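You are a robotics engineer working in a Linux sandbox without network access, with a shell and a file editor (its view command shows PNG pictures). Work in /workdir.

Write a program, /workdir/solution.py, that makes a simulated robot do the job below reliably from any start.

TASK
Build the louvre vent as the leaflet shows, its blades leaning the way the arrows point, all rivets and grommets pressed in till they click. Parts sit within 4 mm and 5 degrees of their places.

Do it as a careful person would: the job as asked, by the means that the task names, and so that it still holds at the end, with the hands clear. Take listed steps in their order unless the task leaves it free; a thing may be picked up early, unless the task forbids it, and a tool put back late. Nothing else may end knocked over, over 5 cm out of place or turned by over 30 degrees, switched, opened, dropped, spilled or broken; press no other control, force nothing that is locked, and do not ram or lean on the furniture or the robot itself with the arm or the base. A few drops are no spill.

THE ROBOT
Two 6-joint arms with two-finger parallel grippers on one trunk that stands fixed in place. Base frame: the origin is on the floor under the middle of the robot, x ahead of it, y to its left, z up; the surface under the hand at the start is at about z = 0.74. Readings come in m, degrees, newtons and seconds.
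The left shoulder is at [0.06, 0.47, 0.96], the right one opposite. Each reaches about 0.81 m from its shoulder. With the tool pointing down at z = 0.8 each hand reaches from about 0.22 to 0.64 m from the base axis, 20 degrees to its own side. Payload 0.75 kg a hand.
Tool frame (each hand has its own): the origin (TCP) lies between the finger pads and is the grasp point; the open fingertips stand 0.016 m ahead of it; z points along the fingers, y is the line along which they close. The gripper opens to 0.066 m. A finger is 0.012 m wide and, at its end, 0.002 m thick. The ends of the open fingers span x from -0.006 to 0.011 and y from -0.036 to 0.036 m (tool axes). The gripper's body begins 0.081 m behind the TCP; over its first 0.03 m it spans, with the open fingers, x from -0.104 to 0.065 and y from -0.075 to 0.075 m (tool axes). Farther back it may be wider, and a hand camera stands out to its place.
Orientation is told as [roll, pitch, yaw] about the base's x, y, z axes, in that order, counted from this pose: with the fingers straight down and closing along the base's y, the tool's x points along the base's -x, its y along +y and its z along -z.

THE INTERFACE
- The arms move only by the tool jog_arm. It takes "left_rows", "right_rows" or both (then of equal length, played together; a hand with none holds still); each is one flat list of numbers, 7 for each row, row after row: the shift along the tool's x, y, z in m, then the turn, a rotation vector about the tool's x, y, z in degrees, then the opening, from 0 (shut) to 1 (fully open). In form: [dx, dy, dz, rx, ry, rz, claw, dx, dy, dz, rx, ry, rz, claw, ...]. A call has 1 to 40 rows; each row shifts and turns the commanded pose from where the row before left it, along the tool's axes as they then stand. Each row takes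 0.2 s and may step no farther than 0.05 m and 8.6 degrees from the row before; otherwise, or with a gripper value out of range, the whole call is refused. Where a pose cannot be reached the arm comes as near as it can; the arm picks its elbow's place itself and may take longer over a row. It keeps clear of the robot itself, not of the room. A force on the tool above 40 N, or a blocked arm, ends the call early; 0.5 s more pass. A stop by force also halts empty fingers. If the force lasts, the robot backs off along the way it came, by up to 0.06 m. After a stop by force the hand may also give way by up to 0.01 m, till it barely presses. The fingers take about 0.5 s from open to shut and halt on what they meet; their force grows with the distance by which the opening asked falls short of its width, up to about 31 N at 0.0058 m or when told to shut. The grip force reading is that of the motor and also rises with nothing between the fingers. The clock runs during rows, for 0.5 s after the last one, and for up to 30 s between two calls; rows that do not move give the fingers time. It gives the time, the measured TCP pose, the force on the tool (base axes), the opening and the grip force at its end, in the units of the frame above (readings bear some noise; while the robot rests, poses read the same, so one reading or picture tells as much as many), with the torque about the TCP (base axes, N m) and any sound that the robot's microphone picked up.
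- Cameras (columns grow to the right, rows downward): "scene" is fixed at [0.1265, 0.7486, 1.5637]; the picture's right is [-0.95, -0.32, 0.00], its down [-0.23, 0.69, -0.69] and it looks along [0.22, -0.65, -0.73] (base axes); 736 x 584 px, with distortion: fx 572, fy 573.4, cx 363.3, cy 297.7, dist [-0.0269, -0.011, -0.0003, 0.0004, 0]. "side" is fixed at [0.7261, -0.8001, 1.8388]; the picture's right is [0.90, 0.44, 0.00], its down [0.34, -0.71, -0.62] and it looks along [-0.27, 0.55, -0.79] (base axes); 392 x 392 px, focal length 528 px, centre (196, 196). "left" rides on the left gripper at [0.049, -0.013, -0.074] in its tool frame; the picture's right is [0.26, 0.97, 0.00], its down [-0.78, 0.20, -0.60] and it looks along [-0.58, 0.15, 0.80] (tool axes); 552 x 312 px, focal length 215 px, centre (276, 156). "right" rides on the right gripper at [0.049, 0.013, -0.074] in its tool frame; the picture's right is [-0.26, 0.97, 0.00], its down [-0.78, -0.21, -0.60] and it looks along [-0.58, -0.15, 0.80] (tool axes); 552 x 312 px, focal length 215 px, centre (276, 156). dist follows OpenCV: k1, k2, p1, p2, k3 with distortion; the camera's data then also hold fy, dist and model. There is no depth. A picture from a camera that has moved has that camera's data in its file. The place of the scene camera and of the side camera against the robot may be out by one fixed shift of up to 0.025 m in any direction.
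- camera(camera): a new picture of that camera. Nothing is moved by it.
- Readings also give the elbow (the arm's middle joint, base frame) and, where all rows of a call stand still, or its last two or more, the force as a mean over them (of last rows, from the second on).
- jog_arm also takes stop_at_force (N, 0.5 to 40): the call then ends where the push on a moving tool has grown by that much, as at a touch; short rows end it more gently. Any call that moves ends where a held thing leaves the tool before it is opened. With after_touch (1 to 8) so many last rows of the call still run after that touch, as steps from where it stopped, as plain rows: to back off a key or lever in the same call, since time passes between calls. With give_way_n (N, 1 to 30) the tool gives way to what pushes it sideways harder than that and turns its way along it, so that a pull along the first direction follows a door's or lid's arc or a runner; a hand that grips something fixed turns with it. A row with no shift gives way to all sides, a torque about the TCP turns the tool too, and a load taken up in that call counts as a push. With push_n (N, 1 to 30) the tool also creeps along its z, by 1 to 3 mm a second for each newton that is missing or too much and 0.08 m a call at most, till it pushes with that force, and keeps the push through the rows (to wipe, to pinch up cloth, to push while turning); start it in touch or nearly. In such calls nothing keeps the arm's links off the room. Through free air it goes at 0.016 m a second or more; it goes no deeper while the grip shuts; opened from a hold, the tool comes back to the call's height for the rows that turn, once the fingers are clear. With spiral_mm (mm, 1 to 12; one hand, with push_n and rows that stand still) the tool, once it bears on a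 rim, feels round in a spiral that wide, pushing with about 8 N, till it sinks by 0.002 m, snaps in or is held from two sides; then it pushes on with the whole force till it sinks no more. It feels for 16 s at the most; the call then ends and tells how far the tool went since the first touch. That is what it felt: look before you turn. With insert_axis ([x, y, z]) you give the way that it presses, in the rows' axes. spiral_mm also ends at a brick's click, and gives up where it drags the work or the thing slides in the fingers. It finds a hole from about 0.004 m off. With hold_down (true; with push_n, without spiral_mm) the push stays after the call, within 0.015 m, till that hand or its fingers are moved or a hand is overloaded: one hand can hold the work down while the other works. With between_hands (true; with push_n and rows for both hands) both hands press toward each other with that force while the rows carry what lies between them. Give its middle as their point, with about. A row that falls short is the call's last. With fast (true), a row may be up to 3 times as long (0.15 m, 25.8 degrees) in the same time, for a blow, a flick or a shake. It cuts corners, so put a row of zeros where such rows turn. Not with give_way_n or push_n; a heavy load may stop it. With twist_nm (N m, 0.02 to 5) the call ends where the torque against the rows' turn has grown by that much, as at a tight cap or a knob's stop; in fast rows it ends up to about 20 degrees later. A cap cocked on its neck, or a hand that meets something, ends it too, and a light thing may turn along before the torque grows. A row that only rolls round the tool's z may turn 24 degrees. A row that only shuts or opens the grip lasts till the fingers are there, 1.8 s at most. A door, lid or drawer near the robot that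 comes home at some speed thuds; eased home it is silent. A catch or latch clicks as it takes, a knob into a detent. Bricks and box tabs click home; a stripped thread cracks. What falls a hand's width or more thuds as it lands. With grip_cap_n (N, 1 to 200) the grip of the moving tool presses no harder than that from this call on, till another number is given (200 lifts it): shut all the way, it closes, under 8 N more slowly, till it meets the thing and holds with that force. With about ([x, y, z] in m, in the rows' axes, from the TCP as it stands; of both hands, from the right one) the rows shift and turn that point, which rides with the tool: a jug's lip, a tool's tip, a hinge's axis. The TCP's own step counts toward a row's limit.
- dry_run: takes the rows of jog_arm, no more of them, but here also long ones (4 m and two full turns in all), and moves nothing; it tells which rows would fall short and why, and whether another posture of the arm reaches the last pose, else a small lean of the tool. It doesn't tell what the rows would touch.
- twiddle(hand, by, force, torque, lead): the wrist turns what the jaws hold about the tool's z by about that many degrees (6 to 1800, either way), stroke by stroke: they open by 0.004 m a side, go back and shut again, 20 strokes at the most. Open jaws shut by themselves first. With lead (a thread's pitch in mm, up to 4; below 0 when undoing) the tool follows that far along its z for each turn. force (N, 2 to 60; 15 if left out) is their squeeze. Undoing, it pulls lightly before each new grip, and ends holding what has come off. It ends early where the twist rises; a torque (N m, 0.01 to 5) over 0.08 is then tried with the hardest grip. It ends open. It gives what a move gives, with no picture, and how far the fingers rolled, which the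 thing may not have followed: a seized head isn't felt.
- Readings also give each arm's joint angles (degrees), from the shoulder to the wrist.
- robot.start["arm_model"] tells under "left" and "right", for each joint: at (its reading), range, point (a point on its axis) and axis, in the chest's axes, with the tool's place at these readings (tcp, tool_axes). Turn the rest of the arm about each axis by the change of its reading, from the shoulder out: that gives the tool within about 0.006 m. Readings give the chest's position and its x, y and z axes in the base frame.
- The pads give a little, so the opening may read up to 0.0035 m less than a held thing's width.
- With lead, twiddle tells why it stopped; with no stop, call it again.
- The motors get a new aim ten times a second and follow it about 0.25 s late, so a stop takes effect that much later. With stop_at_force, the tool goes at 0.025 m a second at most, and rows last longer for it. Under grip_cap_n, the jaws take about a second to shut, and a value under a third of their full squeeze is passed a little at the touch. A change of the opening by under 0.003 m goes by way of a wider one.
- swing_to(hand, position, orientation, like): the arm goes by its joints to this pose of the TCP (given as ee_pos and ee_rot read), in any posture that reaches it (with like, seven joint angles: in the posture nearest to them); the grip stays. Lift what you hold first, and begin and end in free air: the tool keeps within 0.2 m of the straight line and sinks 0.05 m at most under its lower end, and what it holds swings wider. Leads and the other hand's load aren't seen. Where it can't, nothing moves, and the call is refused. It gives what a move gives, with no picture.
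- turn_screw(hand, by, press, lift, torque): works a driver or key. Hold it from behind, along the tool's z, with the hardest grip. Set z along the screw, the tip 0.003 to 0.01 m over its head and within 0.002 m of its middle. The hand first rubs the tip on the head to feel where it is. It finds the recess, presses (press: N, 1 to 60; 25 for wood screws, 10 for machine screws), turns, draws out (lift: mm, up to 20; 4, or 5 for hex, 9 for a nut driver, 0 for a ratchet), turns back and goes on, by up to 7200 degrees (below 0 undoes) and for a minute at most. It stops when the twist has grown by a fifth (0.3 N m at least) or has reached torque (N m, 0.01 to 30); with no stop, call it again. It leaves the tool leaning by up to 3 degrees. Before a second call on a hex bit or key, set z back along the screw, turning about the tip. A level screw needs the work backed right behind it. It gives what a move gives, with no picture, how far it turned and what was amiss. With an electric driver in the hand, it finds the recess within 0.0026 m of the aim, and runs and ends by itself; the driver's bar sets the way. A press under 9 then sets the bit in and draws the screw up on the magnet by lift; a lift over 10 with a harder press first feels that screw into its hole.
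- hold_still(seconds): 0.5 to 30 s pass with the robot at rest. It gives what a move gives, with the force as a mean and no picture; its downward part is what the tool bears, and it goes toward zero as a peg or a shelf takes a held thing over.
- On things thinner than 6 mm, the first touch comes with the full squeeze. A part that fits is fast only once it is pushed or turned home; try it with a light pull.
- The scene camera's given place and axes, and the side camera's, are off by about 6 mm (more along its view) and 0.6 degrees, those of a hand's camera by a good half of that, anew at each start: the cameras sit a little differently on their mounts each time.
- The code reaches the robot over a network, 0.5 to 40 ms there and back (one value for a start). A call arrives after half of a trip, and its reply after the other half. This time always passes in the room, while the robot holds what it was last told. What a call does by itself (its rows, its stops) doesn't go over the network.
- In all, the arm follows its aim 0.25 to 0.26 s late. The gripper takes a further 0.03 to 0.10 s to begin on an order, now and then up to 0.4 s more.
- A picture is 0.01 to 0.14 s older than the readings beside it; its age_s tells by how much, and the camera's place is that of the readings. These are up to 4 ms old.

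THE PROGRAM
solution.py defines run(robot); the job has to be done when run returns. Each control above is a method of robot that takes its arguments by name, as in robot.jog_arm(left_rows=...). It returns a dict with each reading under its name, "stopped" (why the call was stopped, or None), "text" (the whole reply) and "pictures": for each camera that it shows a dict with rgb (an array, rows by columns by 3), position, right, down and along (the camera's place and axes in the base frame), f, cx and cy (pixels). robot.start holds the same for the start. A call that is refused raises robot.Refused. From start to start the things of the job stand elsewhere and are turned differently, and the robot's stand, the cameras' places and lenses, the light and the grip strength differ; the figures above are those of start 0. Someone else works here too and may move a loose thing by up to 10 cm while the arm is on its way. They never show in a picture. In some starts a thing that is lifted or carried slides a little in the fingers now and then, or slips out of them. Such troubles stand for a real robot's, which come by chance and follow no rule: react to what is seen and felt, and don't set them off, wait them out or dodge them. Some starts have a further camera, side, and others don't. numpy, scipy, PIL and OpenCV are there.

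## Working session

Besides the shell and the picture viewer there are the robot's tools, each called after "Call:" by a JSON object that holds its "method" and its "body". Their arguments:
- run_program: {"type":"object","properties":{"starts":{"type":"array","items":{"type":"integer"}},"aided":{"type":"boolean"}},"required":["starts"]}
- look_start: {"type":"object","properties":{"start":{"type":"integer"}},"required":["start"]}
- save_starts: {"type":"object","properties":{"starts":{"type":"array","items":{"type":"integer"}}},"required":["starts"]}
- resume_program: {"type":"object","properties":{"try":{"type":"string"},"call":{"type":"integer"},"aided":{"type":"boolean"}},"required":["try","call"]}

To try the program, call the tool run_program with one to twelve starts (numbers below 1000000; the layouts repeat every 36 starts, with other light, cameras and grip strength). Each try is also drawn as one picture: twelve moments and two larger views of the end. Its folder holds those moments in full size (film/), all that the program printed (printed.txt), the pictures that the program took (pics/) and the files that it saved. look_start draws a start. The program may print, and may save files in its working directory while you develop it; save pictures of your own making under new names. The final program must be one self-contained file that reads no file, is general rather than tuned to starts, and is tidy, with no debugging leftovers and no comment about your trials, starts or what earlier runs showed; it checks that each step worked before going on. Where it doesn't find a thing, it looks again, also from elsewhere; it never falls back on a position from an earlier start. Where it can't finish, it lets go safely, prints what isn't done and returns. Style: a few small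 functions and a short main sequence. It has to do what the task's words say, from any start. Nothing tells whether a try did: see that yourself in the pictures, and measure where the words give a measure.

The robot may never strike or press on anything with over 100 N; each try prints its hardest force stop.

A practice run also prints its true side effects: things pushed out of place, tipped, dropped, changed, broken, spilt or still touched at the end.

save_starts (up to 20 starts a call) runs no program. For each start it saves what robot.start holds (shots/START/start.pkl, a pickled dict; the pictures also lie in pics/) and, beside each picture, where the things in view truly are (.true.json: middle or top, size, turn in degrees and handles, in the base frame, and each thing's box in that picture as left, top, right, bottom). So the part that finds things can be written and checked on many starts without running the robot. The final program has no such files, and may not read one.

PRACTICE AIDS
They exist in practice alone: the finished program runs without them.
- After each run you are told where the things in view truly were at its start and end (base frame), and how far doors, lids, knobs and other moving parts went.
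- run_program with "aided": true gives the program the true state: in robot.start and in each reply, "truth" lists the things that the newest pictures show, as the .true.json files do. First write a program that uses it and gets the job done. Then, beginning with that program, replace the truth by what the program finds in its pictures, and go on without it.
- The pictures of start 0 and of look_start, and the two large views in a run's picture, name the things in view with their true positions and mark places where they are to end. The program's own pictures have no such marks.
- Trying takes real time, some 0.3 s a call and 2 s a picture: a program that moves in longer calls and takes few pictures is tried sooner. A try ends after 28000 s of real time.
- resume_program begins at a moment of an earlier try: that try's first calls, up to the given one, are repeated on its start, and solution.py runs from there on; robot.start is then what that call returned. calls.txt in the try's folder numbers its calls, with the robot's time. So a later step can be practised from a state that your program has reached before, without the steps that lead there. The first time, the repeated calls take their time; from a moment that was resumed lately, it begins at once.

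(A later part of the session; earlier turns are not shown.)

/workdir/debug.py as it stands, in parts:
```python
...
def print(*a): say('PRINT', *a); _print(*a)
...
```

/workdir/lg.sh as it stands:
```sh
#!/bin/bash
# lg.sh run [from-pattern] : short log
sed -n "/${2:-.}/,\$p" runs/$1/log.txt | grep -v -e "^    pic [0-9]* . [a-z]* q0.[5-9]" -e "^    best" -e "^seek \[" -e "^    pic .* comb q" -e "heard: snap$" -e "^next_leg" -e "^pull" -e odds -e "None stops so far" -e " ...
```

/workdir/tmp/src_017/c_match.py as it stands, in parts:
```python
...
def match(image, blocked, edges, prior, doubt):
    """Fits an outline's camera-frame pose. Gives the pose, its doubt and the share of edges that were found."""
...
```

View /workdir/runs/017_start106/film/10_490s.png

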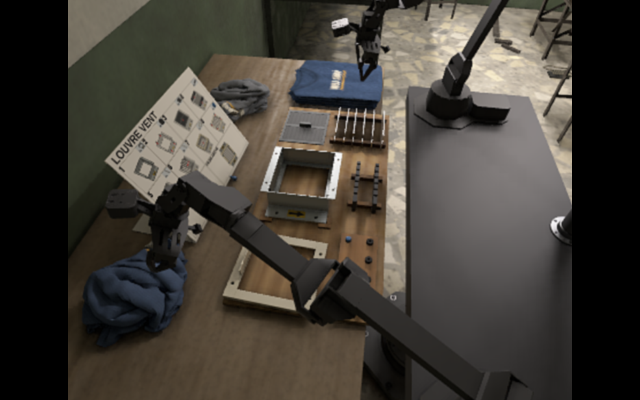

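```bash
cd /workdir; for s in 20 21 27 28 37 4 41 48 53 7; do echo "== $s"; sed -n '/^DROP.*grommet/,$p' runs/017_start$s/log.txt | grep -e "^DROP.*grommet" -e "strays" -e "^seek ->" | head -40 | awk '/^DROP/{print} /strays/{if(!a){print; a=1}} /^seek/{print; a=0}' | head -6| cut -c1-330; done
```

```text
== 20
DROP [call 245 t438] grommet [-126.7  245.    56.8]
  strays pic 62 [[-198, 68, 8], [-168, -42, 8], [-140, -46, 8], [-176, 68, 8], [-140, 66, 8], [-94, 248, 8], [-206, 188, 8], [0, 398, 8], [-206, 244, 8]] TRUE [[-212, 356, 14, 0], [-101, 249, 6, 180], [-56, -118, 10, 0]]
seek -> [call 274 t519] [[-95.0, 247.0, 10.0, -1.0, 0]]
  strays pic 552 [[246, 300, 8], [244, 344, 8], [-86, 48, 73]] TRUE [[95, -57, 59, 0], [-93, -60, 61, 0], [94, 67, 59, 0]]
seek -> [call 1494 t1941] [[-91.0, 50.0, 78.0, 1.0, 0]]
== 21
DROP [call 347 t628] grommet [-12.1 169.5  62.9]
  strays pic 95 [[-62, -72, 8], [-10, 170, 8], [-8, 118, 8], [-56, 122, 8], [-128, 192, 8]] TRUE [[-207, 357, 17, 0], [-14, 171, 11, 0], [-57, -120, 14, 0]]
seek -> [call 366 t682] [[-13.0, 169.0, 6.0, 1.0, 0]]
  strays pic 348 [[244, 342, 8], [-88, 52, 73]] TRUE [[-96, -60, 67, 0], [-94, 55, 79, 0], [91, 65, 69, 0]]
seek -> [call 1041 t1588] [[-91.0, 53.0, 76.0, 1.0, 0]]
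== 27
DROP [call 268 t498] grommet [-122.6  244.8   56. ]
  strays pic 70 [[-58, -72, 8], [-196, 68, 8], [-140, -46, 8], [-176, 64, 8], [-142, 70, 8], [-170, -44, 8], [-206, 190, 8], [-206, 246, 8], [-118, 248, 8]] TRUE [[-206, 359, 15, 0], [-115, 248, 7, 90], [-52, -118, 10, 0]]
seek -> [call 305 t620] [[-117.0, 244.0, 9.0, 0.0, 1]]
== 28
DROP [call 344 t618] grommet [ 14.3 152.2  30.3]
  strays pic 98 [[-144, -42, 8], [-144, 68, 8], [-184, -44, 8], [-182, -206, 8], [16, 152, 8]] TRUE [[-206, 355, 16, 0], [10, 150, 8, 0], [-61, -124, 11, 0]]
seek -> [call 373 t708] [[14.0, 153.0, 6.0, 1.0, 0]]
  strays pic 344 [[244, 346, 8], [-88, 46, 73]] TRUE [[-101, -63, 64, 0], [87, -66, 64, 0], [89, 58, 64, 0]]
seek -> [call 1004 t1596] [[-92.0, 48.0, 77.0, 1.0, 0]]
== 37
DROP [call 289 t549] grommet [-39.7 190.1  62.4]
  strays pic 79 [[-60, -72, 8], [-6, 116, 8], [-56, 142, 8], [6, -190, 8], [56, 144, 8], [40, 142, 8], [-58, 182, 8], [-208, 302, 8], [78, 182, 8]] TRUE [[-203, 358, 15, 0], [-37, 193, 8, 0], [-53, -120, 13, 0]]
== 4
DROP [call 257 t474] grommet [-72.3 208.7  60.6]
  strays pic 70 [[-144, -42, 8], [-142, 68, 8], [-60, -72, 8], [-178, 66, 8], [-80, 188, 8], [-206, 190, 8], [-206, 246, 8], [-208, 302, 8]] TRUE [[-198, 355, 16, 0], [-76, 185, 8, 180], [-53, -124, 13, 0]]
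seek -> [call 278 t522] [[-82.0, 186.0, 9.0, -1.0, 0]]
  strays pic 403 [[246, 296, 8], [-94, 54, 73]] TRUE [[96, -65, 64, 0], [-93, 50, 76, 0], [-92, -63, 64, 0]]
seek -> [call 1084 t1580] [[-96.0, 51.0, 77.0, 1.0, 0]]
== 41
DROP [call 339 t628] grommet [-65.3 203.8  57.6]
  strays pic 93 [[-180, 66, 8], [-144, 68, 8], [-144, -40, 8], [-60, -72, 8], [-6, 116, 8], [-210, 190, 8], [-20, -72, 8], [-62, 208, 8], [-24, -188, 8]] TRUE [[-201, 357, 13, 0], [-63, 205, 18, 0], [-56, -122, 12, 0]]
seek -> [call 382 t761] [[-68.0, 203.0, 21.0, -0.4, 162]]
  strays pic 123 [[-180, -42, 8], [-144, -44, 8], [-178, -202, 8], [-112, -200, 8], [-144, -200, 8], [56, 116, 8], [-8, 116, 8], [-148, -244, 8], [-56, 144, 8]] TRUE [[-203, 356, 13, 0], [55, 118, 15, 77], [-57, -122, 12, 0]]
seek -> [call 484 t957] [[50.0, 121.0, 18.0, -0.0, 175]]
== 48
DROP [call 273 t516] grommet [-65.  207.1  60.3]
  strays pic 72 [[-62, -70, 8], [-144, 68, 8], [-140, -44, 8], [-206, 246, 8], [-206, 302, 8], [-70, 190, 8], [-126, 190, 8], [-54, 146, 8], [74, 184, 8]] TRUE [[-199, 353, 16, 0], [-62, 203, 8, 0], [-59, -126, 12, 0]]
seek -> [call 301 t594] [[-64.0, 207.0, 6.0, 1.0, 0]]
  strays pic 334 [[-88, 54, 73]] TRUE [[90, -70, 61, 0], [-93, 48, 74, 0], [-98, -66, 62, 0]]
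seek -> [call 962 t1482] [[-92.0, 52.0, 77.0, 1.0, 0]]
== 53
DROP [call 281 t495] grommet [ 19.4 145.6  27.5]
  strays pic 71 [[-62, -72, 8], [-128, 190, 8], [-8, 118, 8], [28, 170, 8]] TRUE [[-209, 355, 15, 0], [23, 171, 7, 180], [-56, -121, 11, 0]]
seek -> [call 307 t568] [[26.0, 169.0, 9.0, -1.0, 0]]
  strays pic 333 [[-88, 50, 73]] TRUE [[93, 63, 63, 0], [-94, 51, 75, 0], [93, -61, 63, 0]]
seek -> [call 1006 t1556] [[-93.0, 49.0, 77.0, 1.0, 0]]
== 7
DROP [call 245 t456] grommet [ 48.2 128.   26.8]
  strays pic 66 [[-144, -44, 8], [-178, -42, 8], [-146, -202, 8], [-116, -202, 8], [54, 124, 8], [-38, 144, 8], [-54, 146, 8], [-32, 192, 8], [248, -302, 73]] TRUE [[-203, 356, 14, 0], [49, 130, 16, 0], [-53, -120, 10, 0]]
seek -> [call 272 t528] [[43.0, 131.0, 26.0, -0.4, 169]]
  strays pic 89 [[20, -72, 8], [60, -72, 8], [10, 292, 8], [-54, 144, 8], [-32, 190, 8], [-38, 144, 8]] TRUE [[-203, 357, 14, 0], [9, 287, 6, 49], [-53, -121, 10, 0]]
```

```bash
cd /workdir; ./lg.sh 017_start27 "^DROP" | grep -v strays | head -70
```

```text
DROP [268 t498] grommet [-122.6 244.8 56]
TROUBLE [271 t502] bring test drop
PRINT test drop; that was attempt 1
recover [271 t502] 
identify [277 t517] [-58 -72 8]
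identify [282 t533] False
identify [282 t533] [-196.3 68.4 8.1]
identify [285 t547] False
identify [285 t547] [-140.5 -45.6 8.1]
identify [288 t561] False
identify [288 t561] [-176.6 64.4 8.1]
identify [293 t580] False
identify [293 t580] [-142.6 70.4 8.1]
identify [295 t584] False
identify [295 t584] [-170.6 -43.6 8.1]
identify [298 t598] False
identify [301 t609] [-116 248 8]
identify [305 t620] True
seek [305 t620] [[-117.0, 244.0, 9.0, 0.0, 1]]
next_move [305 t620] grommet left cost 10.9 lean 42>50 from [-116.5 244.4 9.1] to [55 122 10] final True
take_hold [316 t638] False grommet opening 0.1 err [0.6 0.1 -11.7 0.8 -1.8 -0.8]
TROUBLE [316 t638] pick the grommet is not where it was
PRINT the grommet is not where it was; that was attempt 2
recover [316 t638] 
next_move [322 t653] grommet left cost 12.2 lean 30>60 from [-116.5 244 8.9] to [55 122 10] final True
take_hold [329 t669] True grommet opening 16.4 err [-1.5 0.1 0.7 0.1 -0.1 0.1]
cramped [332 t678] False [-1.4 -0.2 0.6 0 -3 0.1]
 lined [336 t683] [0.5 0 0.1 0 0.1 0.2]
 at 1 lag 4.4 [1.3 -1.1 4.4 -0.5 -0.1 0.1] F [-8 3 7]
 at 1 lag 3.3 [1 -0.9 3.2 -0.4 -0.3 0.1] F [-1 0 8]
cramped [340 t686] False [-1.8 -0.3 0.3 -0.1 -3.6 0.2]
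 lined [343 t689] [-0.5 0.9 -1.3 0.2 0 -0.1] aside [-0.4 0.4]
 at 1 lag 6.3 [2.8 -1.1 6.2 -0.6 -0.2 0.2] F [-7 4 8]
 at 1 lag 4.6 [1.9 -0.2 4.3 1.5 0.2 0] F [2 -3 12]
cramped [347 t692] True [-1.3 -0.3 0 -0.1 -6.9 0.3]
TROUBLE [347 t692] put the grommet has slid between the fingers
PRINT the grommet has slid between the fingers; that was attempt 3
recover [347 t692] 
put_back [347 t692] 
cramped [350 t701] False [-1.5 -0.3 0 -0.2 -6.9 0.4]
 lined [353 t704] [0.1 0.1 -0.4 0 -0.1 -0.2]
 at 8 lag 0.9 [-1.1 0.3 -0.8 0 0.3 -0.2] F [-3 3 1]
 at 0 lag 0.7 [-0.8 0.4 -0.3 0 0.2 -0.2] F [-4 3 3]
next_move [364 t724] grommet left cost 16.2 lean 30>60 from [-115.9 244 8.9] to [55 122 10] final True
take_hold [372 t741] True grommet opening 16.5 err [-1 -0.4 -0.6 0 -0.2 0.1]
cramped [375 t750] False [-0.9 -0.3 -0.6 0.1 -2.2 0.1]
 lined [380 t756] [0.3 0 0.3 0 -0.1 0.1]
 at 1 lag 3.8 [1 -0.9 3.7 -0.3 -0.2 0.1] F [-9 5 6]
 at 1 lag 3.4 [0.5 0 3.4 0.2 0 0.1] F [-2 1 10]
cramped [384 t759] False [-0.6 -0.2 -0.5 0.1 -3.9 0]
 lined [389 t765] [-0.5 0.2 0.3 -0.1 0.2 0.2] aside [-0.4 0.4]
 at 1 lag 5.9 [1.8 -0.9 5.9 -0.4 0.2 0.2] F [-8 4 9]
 at 1 lag 4.4 [1.2 0 4.2 1.6 0.4 0.1] F [-2 2 11]
cramped [393 t768] True [-0.6 -0.1 -0.7 0.1 -6.6 0.1]
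TROUBLE [393 t768] put the grommet has slid between the fingers
PRINT the grommet has slid between the fingers; that was attempt 4
recover [393 t768] 
put_back [393 t768] 
cramped [396 t778] False [-0.8 -0.2 -0.8 0 -6.4 0.2]
 lined [400 t782] [0 0 1 -0.1 0.2 0]
 at 8 lag 0.5 [0.4 0.5 0.3 0 0.2 -0.1] F [0 0 3]
 at 0 lag 1.0 [0.1 0.2 0.9 0 0.1 -0.1] F [0 1 6]
next_move [411 t802] grommet left cost 21.8 lean 31>60 from [-114.6 245.1 8.8] to [55 122 10] final True
take_hold [419 t824] True grommet opening 16.5 err [0 0.3 -0.3 0.1 0.2 -0.2]
cramped [422 t833] False [-0.4 -0.2 -0.1 0.1 -1.9 -0.3]
 lined [427 t839] [0 -0.3 0.4 0 0 -0.1]
 at 1 lag 4.2 [2.6 -1.8 4.1 -0.7 -0.3 -0.4] F [-6 2 6]
 at 1 lag 3.8 [1.8 -0.7 3.7 0.5 -0.3 0] F [3 -2 9]
cramped [431 t842] False [-0.3 -0.3 -0.2 0 -3.8 -0.2]
 lined [436 t848] [-0.5 0.3 -0.3 -0.1 0 0] aside [-0.4 0.4]
```

```bash
cd /workdir; for r in 012 013 014 015 016 017; do for d in runs/${r}_*; do n=$(grep -c "^PRINT" $d/log.txt); echo "$d: $(grep '^PRINT' $d/log.txt | sed 's/PRINT //; s/; that was attempt.*//' | grep -v 'test drop' | uniq -c | sed 's/  */ /g' | tr '\n' ';' | cut -c1-230)"; done; done | sed 's/runs\///'
```

```text
012_start0: 
012_start13: 
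012_start22: 
012_start26: 
012_start3: 
012_start34: 
012_start6: 
012_start8: 
013_start0:  1 the comb does not sit in its place; 1 the comb could not be brought to its place; 1 Not done, because the comb could not be brought to its place: fit combs, fit blades, fit frame, fit rivets;
013_start13:  1 the blade does not go in; 2 the blade slipped out of the hand; 1 the blade could not be brought to its place; 1 Not done, because the blade could not be brought to its place: fit blades, fit frame, fit rivets;
013_start15:  1 the blade does not sit in its place; 1 the blade is not where it was; 1 the blade does not sit in its place; 1 the left arm was stopped; 1 Not done, because the left arm was stopped: fit blades, fit frame, fit rivets;
013_start22:  1 the rivet does not click; 3 the rivet is not where it was; 1 Not done, because the rivet is not where it was: fit rivets;
013_start26:  1 the right arm was stopped; 1 the comb is not where it was; 1 Not done, because the comb is not where it was: fit combs, fit blades, fit frame, fit rivets;
013_start3:  1 the blade does not sit in its place; 4 the rivet is not where it was; 1 Not done, because the rivet is not where it was: fit rivets;
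013_start34:  1 the right arm was stopped; 1 the comb does not sit in its place; 1 the comb could not be brought to its place; 1 Not done, because the comb could not be brought to its place: fit combs, fit blades, fit frame, fit rivets;
013_start8:  1 the right arm was stopped; 1 the comb does not sit in its place; 1 the comb is not where it was; 1 Not done, because the comb is not where it was: fit combs, fit blades, fit frame, fit rivets;
014_start0:  1 the frame does not go in;
014_start13:  1 the rivet is not where it was; 1 the screen is not seen over its place; 1 the screen is not where it was;
014_start2:  1 the blade does not sit in its place; 1 the blade is not where it was; 3 the blade could not be brought to its place; 1 Not done, because the blade could not be brought to its place: fit blades, fit frame, fit rivets;
014_start22:  1 the screen is not where it was;
014_start26:  1 the rivet does not go in; 2 the left arm was stopped;
014_start3:  5 the left arm was stopped; 1 Not done, because the left arm was stopped: gather rivets, draw board near, gather rivets, fit grommets, fit screen, fit combs, fit blades, fit frame, fit rivets;
014_start34:  5 the rivet could not be brought to its place; 1 Not done, because the rivet could not be brought to its place: fit rivets;
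014_start47:  5 the left arm was stopped; 1 Not done, because the left arm was stopped: gather rivets, draw board near, gather rivets, fit grommets, fit screen, fit combs, fit blades, fit frame, fit rivets;
014_start6:  1 the blade does not sit in its place; 1 the blade is not where it was; 3 the blade could not be brought to its place; 1 Not done, because the blade could not be brought to its place: fit blades, fit frame, fit rivets;
014_start61:  5 the frame does not go in; 1 Not done, because the frame does not go in: fit frame, fit rivets;
014_start66:  1 the rivet is not where it was;
014_start8:  1 the blade is not seen over its place; 2 the blade is not where it was; 3 the blade could not be brought to its place; 1 Not done, because the blade could not be brought to its place: fit blades, fit frame, fit rivets;
015_start102:  1 the rivet is not seen over its place; 1 the rivet is not where it was; 1 the left arm was stopped; 1 the rivet is not where it was; 1 l;
015_start74:  3 the left hand met something; 2 the rivet is not seen over its place; 1 Not done, because the rivet is not seen over its place: bring kit near, fit grommets, fit screen, fit combs, fit blades, fit frame, fit rivets;
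015_start75:  1 the rivet is not where it was; 1 the rivet has slid between the fingers; 2 the rivet is not where it was; 1 the left arm was stopped; 1 the rivet is not where it was; 1 Not done, because the rivet is not where it was: fit rivet
015_start78:  1 the frame has slid between the fingers;
015_start80:  1 the right arm was stopped; 4 the board was not gripped; 1 Not done, because the board was not gripped: clear away;
015_start82: 
015_start83:  1 the rivet is not where it was;
015_start85:  1 the rivet does not go in; 2 the rivet is not where it was;
015_start86: 
015_start91:  1 the rivet is not where it was; 2 the rivet was not found; 2 the grommet is not where it was; 3 the grommet could not be brought to its place; 1 Not done, because the grommet could not be brought to its place: fit grommets, fit 
015_start97:  2 the grommet is not where it was; 3 the grommet could not be brought to its place; 1 Not done, because the grommet could not be brought to its place: fit grommets, fit screen, fit combs, fit blades, fit frame, fit rivets;
015_start98:  2 the left arm was stopped; 3 the comb is not where it was; 1 Not done, because the comb is not where it was: fit combs, fit blades, fit frame, fit rivets;
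016_start106:  1 the frame has slid between the fingers; 5 the rivet could not be brought to its place; 1 Not done, because the rivet could not be brought to its place: fit rivets;
016_start37:  1 l;
016_start41:  1 the grommet does not go in; 1 the grommet is not where it was; 3 the left arm was stopped; 1 Not done, because the left arm was stopped: fit grommets, fit screen, fit combs, fit blades, fit frame, fit rivets;
016_start45: 
016_start48:  4 the frame could not be brought to its place; 1 l;
016_start51: 
016_start52: 
016_start53:  1 the right arm was stopped; 1 the rivet does not click; 1 the rivet was not found; 1 l;
016_start59: 
016_start60: 
016_start68: 
016_start69: 
017_start106:  2 the right arm was stopped; 3 the left arm was stopped; 1 Not done, because the left arm was stopped: bring kit near, fit grommets, fit screen, fit combs, fit blades, fit frame, fit rivets; 3 the left arm was stopped;
017_start18:  5 the rivet is not where it was; 1 Not done, because the rivet is not where it was: bring kit near, fit grommets, fit screen, fit combs, fit blades, fit frame, fit rivets;
017_start20:  1 the left arm was stopped;
017_start21:  4 the rivet is not where it was;
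017_start27:  1 the grommet is not where it was; 3 the grommet has slid between the fingers; 1 Not done, because the grommet has slid between the fingers: fit grommets, fit screen, fit combs, fit blades, fit frame, fit rivets;
017_start28:  1 the rivet does not sit in its place; 1 the rivet was not found; 1 the frame has slid between the fingers;
017_start37:  3 the grommet was not found; 1 l;
017_start4: 
017_start41:  1 the rivet does not sit in its place; 1 the rivet was not found; 1 the grommet does not click; 3 the grommet is not where it was; 1 Not done, because the grommet is not where it was: fit grommets, fit screen, fit combs, fit blad
017_start48: 
017_start53: 
017_start7:  2 the grommet is not where it was; 2 the grommet was not found; 1 Not done, because the grommet was not found: fit grommets, fit screen, fit combs, fit blades, fit frame, fit rivets;
```

```bash
cd /workdir; ./lg.sh 017_start20 "^next_move.*blade" | grep -v -e cramped | sed '/^next_move.*frame/,$d' | cut -c1-110 | head -190
```

```text
next_move [505 t862] blade right cost 3.9 lean 10>38 from [-65 -285.5 0] to [-1.4 0 33.5] final True
 pic 152 r blade q0.49/0.58 [0.3 -0.4 0 0 0 0]
take_hold [515 t885] True blade opening 1.3 err [-0.5 0 -0.7 0.2 0 -0.2]
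 lined [527 t906] [-0.1 0.5 1.5 0.1 -0.4 -0.2]
 at 34 lag 0.4 [1.1 0.2 -0.9 0.3 -0.2 0.1] F [0 1 2]
 at 34 lag 3.1 [-1 1.3 2.7 0.2 -0.5 0] F [3 6 -3]
 at 34 lag 1.4 [0.4 -0.1 1 -0.3 -0.6 0.4] F [-1 1 5]
 at 31 lag 2.2 [1.7 0.6 2 -0.3 -0.6 -0.4] F [-2 -6 2]
 at 25 lag 4.0 [1.5 0.8 3.2 -1.3 -0.4 -0.7] F [-3 -3 5]
 at 25 lag 3.7 [3 -1.2 1.9 -2.3 -1 -1] F [0 4 6]
 lined [553 t924] [0.4 0.5 0.1 0.3 -0.3 -0.2] aside [-0.4 0.4]
 at 34 lag 0.4 [-0.1 -0.5 -0.1 -0.3 -0.2 -0.1] F [0 -1 2]
 at 34 lag 2.6 [-0.8 2.7 1.9 0.3 -0.4 0.2] F [4 10 -4]
 at 31 lag 3.3 [-0.3 2.1 3.2 0.6 -0.2 -0.2] F [-1 -4 2]
 at 31 lag 2.4 [0.4 2.3 2.3 0.4 -0.5 -0.1] F [-1 1 3]
 at 25 lag 1.6 [1.6 1 -0.2 0.7 -0.6 -0.1] F [-2 -3 3]
 at 19 lag 1.5 [1.3 0.9 0.2 0.5 -0.3 -0.1] F [-4 -3 2]
 at 13 lag 1.5 [1.2 0.5 0.2 0.3 -0.2 -0.4] F [-2 -2 2]
 sitlag 1.2
sits [578 t940] True blade [-0.1 -0.1 -1.1 1.2 0.8 0.5]
next_move [578 t940] blade right cost 4.0 lean 10>38 from [-96 -285.5 0] to [-25.5 0 33.5] final True
take_hold [588 t960] True blade opening 1.4 err [0.8 -0.1 0.7 0.1 -0.2 -0.1]
 lined [600 t982] [0.4 0.6 0.7 0 -0.3 0.1]
 at 34 lag 0.4 [0.2 0.2 -1 -0.1 0 0] F [0 -1 2]
 at 34 lag 1.5 [0.7 0.6 1.8 0.1 -0.1 -0.1] F [2 5 -2]
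 at 31 lag 1.5 [-0.3 1.8 -0.5 0.5 -0.2 0.3] F [-1 -4 2]
 at 25 lag 2.2 [-1.4 1.1 0.4 0.5 -0.4 0.5] F [-2 -6 1]
 at 19 lag 0.5 [-0.6 0.2 0 -0.1 -0.2 -0.1] F [-2 -5 0]
 at 13 lag 0.9 [0.1 0.5 -0.9 -0.5 -0.1 -0.3] F [-2 -4 1]
 sitlag 5.0
 sitlag 5.5
sits [625 t1009] False blade [0.9 0.7 4.9 -0.4 -0.9 0]
thumb [625 t1009] 
 sitlag 2.6
sits [634 t1033] True blade [0.6 0 2.5 0 -0.4 0]
next_move [634 t1033] blade right cost 4.0 lean 10>38 from [-127 -285.5 0] to [-49.5 0 33.6] final True
take_hold [644 t1048] True blade opening 1.1 err [0.5 0.7 0.1 0 0.1 0.1]
 lined [655 t1069] [0.5 -0.5 0.3 0.1 -0.5 0]
 at 34 lag 1.5 [1.2 0.9 1.2 0.3 -0.7 0.1] F [-1 -3 2]
 at 34 lag 3.7 [-0.9 2.8 3.2 0.3 -0.6 0.2] F [3 8 -3]
 at 34 lag 2.5 [0.2 3.2 0.1 0 -0.4 0.6] F [-1 -1 2]
 at 31 lag 2.6 [0.9 2.6 2.2 0.5 -0.8 0.1] F [1 -2 0]
 at 25 lag 1.7 [0.4 1 2 0.2 -0.5 0.1] F [0 -4 3]
 at 19 lag 1.9 [1.4 1.6 0.7 1.2 -0.7 0.8] F [-2 -4 2]
 at 13 lag 2.0 [1.4 2 0.8 1.1 -0.7 0.6] F [-2 -4 2]
 sitlag 0.6
sits [680 t1085] True blade [0.4 0 -3.3 0.5 -0.2 0.2]
next_move [680 t1085] blade right cost 4.1 lean 10>38 from [-158 -285.5 0] to [70.7 0 33.6] final True
take_hold [692 t1107] True blade opening 1.0 err [0.3 -0.2 -0.6 0.3 0 -0.2]
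 lined [707 t1133] [-0.9 -2.4 -1.9 -0.6 -0.1 -0.1]
 at 34 lag 0.9 [1.6 0.1 -0.7 0.4 -0.3 0] F [-4 -4 2]
 at 34 lag 1.5 [-0.4 -1.5 0.2 0.5 -0.4 0] F [4 6 -3]
 at 31 lag 2.1 [1.7 -2.4 -0.5 0.1 -0.7 -0.3] F [-3 -5 1]
 at 25 lag 2.9 [2.2 -0.1 1.8 -0.8 -0.5 0.2] F [-5 -6 4]
 at 25 lag 3.2 [3 -1.2 0.6 -0.8 -0.6 0.5] F [2 3 5]
 lined [732 t1152] [-0.7 0.2 0.9 0 -0.2 -0.1] aside [-0.4 0.4]
 at 34 lag 1.0 [0.2 -1.2 -0.5 0.1 -0.2 -0.2] F [0 -1 2]
 at 34 lag 1.8 [0 -2.2 -1 0.1 -0.2 0.1] F [5 7 -3]
 at 31 lag 1.6 [1.7 -1 -0.1 -0.2 -0.1 -0.6] F [-2 -6 1]
 at 25 lag 2.5 [0.5 0.4 3.2 -0.1 -0.5 -0.1] F [-4 -4 4]
 at 19 lag 4.2 [0.4 1.5 5.5 -0.2 -0.9 0.4] F [-4 -3 5]
 at 19 lag 4.1 [2.3 0.7 4.3 -0.5 -0.8 0.5] F [-4 -3 5]
 lined [762 t1173] [-0.4 -2 -0.9 -0.3 0 0.2] aside [0.1 -0.8]
 at 34 lag 1.2 [-0.4 -0.8 -1.3 -0.3 -0.1 0] F [0 0 2]
 at 34 lag 2.0 [-0.8 -2.2 -1.2 -0.3 -0.1 -0.2] F [3 5 -4]
 at 31 lag 2.6 [-0.6 -3.1 -1.4 -0.1 -0.3 -0.3] F [-4 -7 2]
 at 25 lag 3.5 [1.4 -4.1 0.9 -0.3 0 0.2] F [-7 -9 5]
 at 25 lag 3.7 [1.8 -4.3 0.4 -0.4 -0.1 0.2] F [-1 -1 6]
 lined [793 t1198] [1.1 -0.9 -1.6 -0.1 0.1 -0.2] aside [0.6 0.8]
 at 34 lag 1.3 [0 -0.3 -2.4 -0.6 -0.1 -0.3] F [0 1 3]
 at 34 lag 1.3 [0.2 -1.7 -0.8 -0.6 0.1 -0.3] F [4 6 -3]
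 at 31 lag 2.4 [3 -2.5 -0.7 -0.9 0.1 -0.7] F [-3 -5 0]
 at 25 lag 2.6 [1.7 -2 2.1 -0.4 -0.3 -0.1] F [-3 -1 5]
 at 19 lag 3.8 [1.4 -0.2 4.2 -0.9 -0.7 -0.1] F [-4 -5 5]
 at 19 lag 3.6 [1.9 -1.6 2.3 -2 -0.9 -0.3] F [1 5 8]
 pic 285 r all WIDE q0.49/0.64 [1.5 -2.4 2.1 -0.5 0.5 0.3]
 lined [824 t1221] [-1.2 -1.6 -0.5 -0.4 -0.1 -0.1] aside [-1.2 -0.2]
 at 35 lag 2.3 [0.1 -2.9 -1.6 -0.9 0.2 -0.5] F [0 1 2]
 at 35 lag 2.0 [0.4 -2.5 -1.9 -0.7 -0.2 -0.3] F [5 6 -2]
 at 32 lag 3.3 [-0.2 -4.1 -2.3 -0.7 0 -0.6] F [-4 -7 1]
 at 32 lag 3.8 [1.3 -4.9 -2.8 -1 -0.2 -0.3] F [-4 -4 3]
 lined [850 t1242] [1.8 -3.7 -1.7 -0.3 -0.1 -0.1] aside [1.1 -0.7]
 at 34 lag 2.3 [1.8 -1.6 0.3 0 -0.1 -0.8] F [-3 -4 3]
 at 34 lag 2.8 [-0.3 -3.7 0.4 -0.1 -0.3 -0.3] F [4 6 -2]
 at 30 lag 3.2 [-0.4 -4 -1.1 -0.6 -0.2 -0.2] F [-3 -6 1]
 at 30 lag 3.4 [0.1 -4.1 -1.8 -0.8 -0.4 0.2] F [-2 -3 4]
 lined [870 t1255] [-0.2 1.1 1.1 -0.1 -0.2 -0.2] aside [-0.4 1.4]
 at 35 lag 1.3 [0.5 -1.5 -1.5 -0.4 -0.3 -0.1] F [1 1 3]
 at 34 lag 2.7 [0.2 -3.6 0.2 -0.2 -0.2 -0.1] F [4 6 -3]
 at 31 lag 4.1 [0.7 -5.5 -1.2 -0.4 0.1 -0.4] F [-5 -9 2]
 at 31 lag 5.0 [2.9 -6.6 -2.2 -1 -0.3 -0.6] F [-3 -3 3]
 lined [894 t1274] [-1 -4.5 -3.5 -0.6 0.2 -0.2] aside [-0.7 -1.4]
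 at 35 lag 0.9 [0.7 -1.2 -1.1 -0.6 -0.3 -0.6] F [1 0 2]
 at 35 lag 1.3 [0 -1.5 -0.8 -0.4 -0.3 0] F [4 5 -3]
 at 32 lag 2.6 [2.1 -2.4 0.2 0.1 -0.1 -0.4] F [-3 -6 1]
 at 25 lag 2.7 [1.9 -0.2 2.5 -0.1 -0.5 0.3] F [-4 -4 5]
 at 19 lag 4.2 [1.6 1.8 4.7 -0.8 -0.5 0.3] F [-4 -3 5]
 at 19 lag 4.8 [3.5 0.3 3.6 -1.3 -1 0.2] F [0 1 7]
 pic 329 r housing WIDE q0.48/0.68 [1.9 -0.3 3.2 -0.3 -0.3 0.2]
 lined [922 t1293] [1.9 1 1 0.1 -0.1 0.2] aside [1.6 0.6]
 at 33 lag 2.0 [0 1.2 2.1 -0.2 0.1 -0.1] F [-1 1 4]
 at 33 lag 2.4 [-0.4 -2.8 -1.4 -0.8 -0.6 -0.2] F [5 6 -3]
 at 30 lag 1.7 [1.9 -1.7 -0.2 -0.8 -0.3 -0.7] F [-3 -5 3]
 at 24 lag 2.6 [1.9 -0.1 2.1 -0.3 -0.9 0.3] F [-3 -3 4]
 at 18 lag 5.0 [0.8 -0.3 4.1 -1.5 -1 -0.2] F [-4 -3 5]
 at 18 lag 4.2 [1.6 -1.3 2.9 -2 -0.7 -0.2] F [-2 -1 5]
 pic 343 r all WIDE q0.46/0.66 [8.7 2.1 -1.5 -0.3 0.8 0.5]
 pic 342 l blade WIDE q0.38/0.68 [1.8 -5.1 -15 -1.7 -0.7 0.3]
 lined [952 t1315] [-1.4 0.4 -1.5 0 0 0] aside [-1.7 0.7]
 at 35 lag 3.2 [-2.8 2 1.8 -0.2 0.6 0.3] F [1 1 1]
 at 35 lag 3.9 [-2.2 -2.2 2.2 -0.5 0.5 -0.3] F [3 4 -2]
 pic 349 r housing WIDE q0.49/0.65 [5.3 0.9 1.3 -0.1 0.8 0.1]
 lined [965 t1325] [1.6 -2.1 -0.7 0 0 -0.2] aside [0.8 -1.7]
 pic 351 r housing WIDE q0.53/0.67 [-6.5 0.1 2 0.1 -1.3 -0.2]
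 at 34 lag 4.4 [5.4 -0.3 -1.4 0.7 2.4 0.3] F [0 0 3]
 at 34 lag 3.8 [4.9 -2.1 -0.7 -0.5 1.4 -0.2] F [-1 3 4]
 pic 355 r housing WIDE q0.47/0.61 [-0.1 -0.4 3.5 0.2 -0.7 -0.2]
 lined [982 t1340] [2.7 -0.1 0.9 -0.3 -0.4 -0.3] aside [0.6 1.9]
 at 34 lag 3.3 [-1 -0.2 2.9 0 -1.5 0.4] F [-1 0 2]
 at 34 lag 2.2 [-1.1 -1.5 -0.2 -0.1 -1.5 0.2] F [0 2 2]
 lined [988 t1343] [0 0.4 -9.3 -0.1 -1.5 0.2] aside [0.6 -2.1]
 at 34 lag 2.4 [-1.7 2.3 0.1 0 -0.6 0.6] F [-1 4 -2]
 at 31 lag 1.5 [0.3 0.6 1.3 -0.1 -0.3 -0.5] F [-3 -4 2]
 at 25 lag 0.9 [0.1 -1 0.4 -0.1 0 -0.4] F [-3 -2 2]
 at 19 lag 1.9 [-1 -1.5 1.3 0.1 -0.1 -0.3] F [-3 -2 3]
 at 13 lag 1.3 [0.1 -1.6 -0.4 0.2 0 -0.2] F [-4 -2 2]
 sitlag 1.1
sits [1007 t1356] True blade [0 0 -0.7 0.7 0.7 0.6]
next_move [1007 t1356] blade right cost 4.1 lean 10>38 from [-189 -285.5 0] to [47.1 0.2 33.3] final True
take_hold [1018 t1378] True blade opening 1.3 err [-0.4 -0.3 0.1 0.2 -0.1 -0.1]
 lined [1030 t1401] [0.5 -0.6 0.8 -0.1 -0.4 -0.1]
 at 34 lag 0.9 [0.8 -0.5 -1 0.3 -0.6 -0.3] F [-1 -1 1]
 at 34 lag 1.9 [-1.3 2.3 0.2 0.1 -0.4 0.1] F [3 7 -4]
 at 31 lag 1.5 [0.6 1.6 1.1 0.3 -0.5 0.2] F [-3 -6 2]
 at 25 lag 2.7 [-0.2 1.1 2.9 -0.1 -0.5 0.3] F [-4 -4 4]
 at 19 lag 4.2 [-0.5 1 1.7 -1.4 -0.5 -0.8] F [-2 -2 2]
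 at 19 lag 3.3 [0.2 0.3 -0.2 -1.7 -0.5 -1.4] F [-3 -2 2]
 lined [1061 t1424] [0.2 -0.1 -0.2 0.1 -0.4 -0.3] aside [-0.4 0.4]
 at 34 lag 1.2 [1.2 0.4 0.1 0.1 -0.6 -0.3] F [0 -1 1]
 at 34 lag 1.7 [1.4 -0.5 1 -0.1 -0.5 -0.4] F [4 6 -3]
 at 31 lag 1.7 [0.7 -1.3 1.1 0.2 -0.4 -0.3] F [-3 -5 2]
 at 25 lag 3.7 [0.6 0.7 4.1 0.2 -0.7 0.5] F [-4 -4 4]
 at 25 lag 3.2 [2.3 1.2 2.6 -0.4 -0.5 0.2] F [-4 -4 4]
 lined [1088 t1444] [0.8 -1.4 0.7 0 0 -0.3] aside [0.1 -0.8]
 at 34 lag 0.7 [0 -0.4 -1.1 -0.1 0 -0.2] F [0 2 2]
 at 34 lag 3.1 [-1 3.9 -0.2 0.3 -0.4 0.5] F [4 10 -4]
 at 34 lag 3.5 [-2.1 3.7 -0.4 0.2 -0.3 1] F [5 12 -3]
 lined [1107 t1459] [1.3 0.2 -0.5 0 -0.1 -0.2] aside [0.6 0.8]
 at 34 lag 1.4 [0 -1.3 -2.1 -0.1 0 0] F [-1 0 2]
 at 34 lag 1.8 [-0.9 2.4 0.7 0.1 -0.3 0.2] F [4 10 -4]
 at 31 lag 1.7 [1.7 0.1 1.3 0.4 -0.2 0.2] F [-3 -6 1]
 at 25 lag 3.3 [1.7 0.1 3.6 -0.5 -0.5 0.4] F [-3 -4 4]
 at 25 lag 3.4 [2.5 -1.3 2.1 -1.3 -0.4 -0.1] F [-1 0 7]
 lined [1134 t1480] [-1.1 -1.4 0.4 -0.2 -0.1 -0.1] aside [-1.2 -0.2]
 at 35 lag 1.9 [2.4 -0.5 0.9 -0.1 -0.5 0] F [-2 0 4]
 at 35 lag 2.1 [1.9 1.4 1.3 0.1 -0.6 0.1] F [4 6 -3]
 at 32 lag 3.3 [3.3 0.2 1.9 0.3 -0.6 -0.2] F [-2 -5 4]
 at 32 lag 3.0 [3.5 -1.7 0.9 -0.5 -0.5 -0.2] F [1 2 6]
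 lined [1155 t1495] [1.5 -0.7 -1.1 0 -0.3 -0.1] aside [1.1 -0.7]
 at 34 lag 2.2 [2.3 0.2 1.1 0.2 -0.6 -0.2] F [0 2 2]
 at 34 lag 5.1 [-0.8 3.6 2.8 1.3 -0.5 0.8] F [4 10 -4]
 at 34 lag 6.1 [-1.3 4.1 2.4 1.7 -0.3 1.4] F [-1 4 2]
 lined [1172 t1508] [0.3 0.9 -0.4 0.1 0 -0.3] aside [-0.4 1.4]
 at 35 lag 0.6 [0 -0.7 -0.3 0 -0.1 0] F [0 0 2]
 at 34 lag 2.2 [-1.1 2.2 1.3 0.2 -0.3 0.2] F [4 9 -3]
 at 31 lag 2.1 [1.6 0.4 2.1 0.1 -0.4 -0.2] F [-4 -5 3]
 at 25 lag 1.4 [1.3 0.4 1.1 -0.2 -0.4 -0.3] F [-3 -5 2]
 at 19 lag 1.8 [0.6 0.4 1.3 -0.4 -0.3 -0.6] F [-2 -4 2]
 at 13 lag 1.2 [0.3 -0.1 1.5 0 -0.4 -0.2] F [0 1 3]
 sitlag 0.4
sits [1194 t1521] True blade [0.4 -0.1 -2.4 0.1 0 -0.1]
next_move [1194 t1521] blade right cost 4.3 lean 0>37 from [-220 -285.5 0] to [23.1 0.2 33.3] final True
take_hold [1205 t1545] True blade opening 1.0 err [-0.2 0.1 1.1 0.2 0 -0.1]
 lined [1214 t1564] [0.1 -0.6 -0.3 -0.1 -0.4 0]
 at 34 lag 1.1 [-0.6 0 0 0.6 -0.4 -0.2] F [-1 -4 1]
 at 34 lag 4.7 [-2.1 2.7 1.9 1 -0.4 0.6] F [4 8 -4]
 at 34 lag 4.1 [-1.6 3.1 0.9 1.2 -0.7 0.9] F [-3 0 2]
 lined [1229 t1573] [-0.3 0.8 1 0.2 -0.6 -0.1] aside [-0.4 0.4]
 at 34 lag 1.6 [0.2 1.2 1.6 0.4 -0.5 -0.3] F [-1 1 2]
 at 34 lag 1.3 [-0.8 1.1 0 0.2 -0.4 -0.2] F [4 7 -3]
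 at 31 lag 2.1 [1 0.2 1.8 0.3 -0.4 -0.5] F [-2 -6 1]
 at 25 lag 2.8 [1 1.2 4.2 0 -0.6 0] F [-4 -5 4]
 at 19 lag 4.9 [1.8 2.7 4.8 -1.3 -0.8 -0.4] F [-5 -4 4]
 at 19 lag 5.2 [3.7 -1.2 2.8 -3 -0.7 -1.5] F [1 5 6]
 lined [1259 t1595] [-0.6 -1.3 0.3 0 0 0] aside [0.1 -0.8]
 at 34 lag 2.3 [1.1 0.6 2.3 0.2 -0.3 -0.5] F [0 0 2]
 at 34 lag 2.3 [2.4 -0.8 1.2 0 -0.3 -0.3] F [4 6 -2]
 at 31 lag 2.5 [2.1 1.2 1.5 0.5 -0.4 -0.1] F [-3 -6 1]
 at 25 lag 3.2 [1.2 0.8 4.2 -0.5 -0.4 0] F [-4 -5 2]
 at 25 lag 3.3 [3.2 -0.8 1.9 -0.4 -0.6 0.3] F [1 3 5]
```

```bash
cd /workdir; cat > t34.py <<'E'
import glob,re,sys,numpy as np
from collections import Counter
np.set_printoptions(precision=1,suppress=True,linewidth=200)
kind=sys.argv[1];tot=Counter();F=[]
for d in sorted(sum([glob.glob(f'runs/{r}_*') for r in sys.argv[2:]],[])):
    cur=None;A=[]
    for l in open(d+'/log.txt'):
        m=re.match(r'next_move -> \[call \d+ t(\d+)\] (\w+) (\w+) cost .*final (\w+)',l)
        if m: cur=m[2] if m[4]=='True' else None; part=[];A+= [part] if cur==kind else []
        elif cur==kind and l.startswith('  lined'): part.append([])
        elif cur==kind and l.startswith('  at') and part:
            m=re.match(r'  at (\d+) lag (\S+) \[(.*?)\]',l);part[-1].append((float(m[2]),np.array(m[3].split(),float)))
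    if not A: continue
    perp=[];fails=[]
    for part in A:
        for at in part:
            ok=[a for a in at if a[0]<2.8];tot['all']+=1
            if at and at[-1][0]>=2.8: fails.append((len(ok),at[-1][1]));tot[len(ok)]+=1;F.append((len(ok),*at[-1][1]))
            elif len(ok)>=2: perp+=[np.r_[a[1][0]*.8+a[1][2]*.6,a[1][1],a[1][3:]] for a in ok[-2:]]
    print(d[5:].ljust(13),[len(p) for p in A],'in slot',np.mean(perp,0) if perp else '', np.std(perp,0)[:2] if perp else '')
print(tot);F=np.array(F)
for k in sorted(set(F[:,0])): print(k,F[F[:,0]==k,1:].mean(0),F[F[:,0]==k,1:].std(0))
E
python3 t34.py blade 015 016 017
```

```text
015_start102  [1, 1, 1, 7, 1, 1] in slot [ 0.9  0.5  0.1 -0.1 -0.1] [0.7 0.9]
015_start75   [1, 2, 1, 2, 1, 1] in slot [ 0.8  0.4 -0.  -0.3  0.1] [0.5 0.6]
015_start78   [1, 1, 1, 1, 1, 1] in slot [ 0.4  0.4  0.2  0.2 -0.2] [0.6 0.5]
015_start80   [1, 1, 2, 1, 1, 1] in slot [-0.4  0.2  0.   0.  -0.1] [0.3 1.2]
015_start82   [1, 1, 1, 1, 1, 1] in slot [ 0.7  0.3  0.2  0.2 -0.1] [0.4 0.8]
015_start83   [1, 1, 1, 1, 1, 1] in slot [ 0.3  0.8  0.  -0.2  0.1] [0.7 0.9]
015_start85   [1, 1, 1, 1, 1, 1] in slot [0.2 0.3 0.2 0.1 0.1] [0.3 0.5]
015_start86   [1, 1, 1, 1, 1, 1] in slot [ 0.5  0.1 -0.  -0.   0. ] [0.7 0.5]
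016_start106  [1, 1, 1, 1, 1, 1] in slot [-0.1  0.8  0.   0.1  0. ] [0.4 0.7]
016_start37   [4, 1, 1, 2, 2, 13] in slot [ 0.5  0.8  0.3 -0.1 -0. ] [0.9 0.6]
016_start45   [1, 1, 1, 1, 1, 2] in slot [0.2 0.7 0.1 0.  0.1] [0.5 0.6]
016_start48   [1, 1, 1, 1, 1, 1] in slot [ 0.1 -0.3  0.   0.1  0. ] [0.4 0.4]
016_start51   [1, 1, 1, 1, 1, 1] in slot [-0.1  0.5 -0.1 -0.1  0.1] [0.7 0.8]
016_start52   [1, 1, 1, 1, 1, 1] in slot [ 0.6  0.4  0.1 -0.1  0.1] [0.4 0.4]
016_start53   [2, 1, 1, 1, 1, 1] in slot [ 0.5  0.8  0.2 -0.1 -0. ] [0.3 0.6]
016_start59   [1, 1, 1, 1, 2, 2] in slot [0.3 1.1 0.3 0.1 0.1] [0.7 0.7]
016_start60   [1, 1, 1, 2, 1, 1] in slot [ 0.3  0.6 -0.1 -0.1 -0.1] [0.6 0.7]
016_start68   [2, 1, 1, 1, 1, 1] in slot [ 0.  -0.6  0.  -0.   0.1] [0.4 0.7]
016_start69   [1, 1, 1, 1, 4, 1] in slot [0.2 0.3 0.2 0.  0.1] [0.4 0.6]
017_start20   [2, 1, 1, 13, 7, 4] in slot [ 0.5  0.4  0.3 -0.2 -0.1] [0.8 1. ]
017_start21   [1, 1, 1, 1, 1, 1] in slot [-0.1  0.5  0.2 -0.1 -0. ] [0.5 0.7]
017_start28   [1, 1, 1, 1, 1, 1] in slot [-0.1  0.4  0.   0.  -0.2] [0.4 0.6]
017_start4    [9, 1, 1, 1, 1, 1] in slot [ 0.7  0.8  0.1 -0.1  0.1] [0.4 0.7]
017_start48   [1, 1, 1, 1, 2, 1] in slot [ 0.3  0.3  0.1 -0.   0.2] [0.4 0.4]
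017_start53   [1, 1, 1, 1, 1, 1] in slot [ 0.3  1.   0.1 -0.1 -0.1] [0.5 0.7]
Counter({'all': 216, 1: 25, 3: 15, 2: 14, 4: 6, 0: 4})
0.0 [ 0.7 -0.2  1.5 -0.3  0.2  0.3] [2.9 2.7 1.3 0.5 0.8 0.6]
1.0 [-1.2  3.   0.5  0.4 -0.4  0.8] [1.2 2.  1.6 0.8 0.2 0.6]
2.0 [ 1.3  0.1  1.4  0.1 -0.3 -0.1] [1.8 2.8 1.8 0.7 0.2 0.4]
3.0 [ 2.2 -0.6  2.4 -1.1 -0.4 -0.1] [1.1 1.4 1.  1.1 0.3 0.7]
4.0 [ 1.7 -0.   2.8 -1.6 -0.7 -0.5] [1.  1.1 1.5 0.6 0.2 0.9]
```

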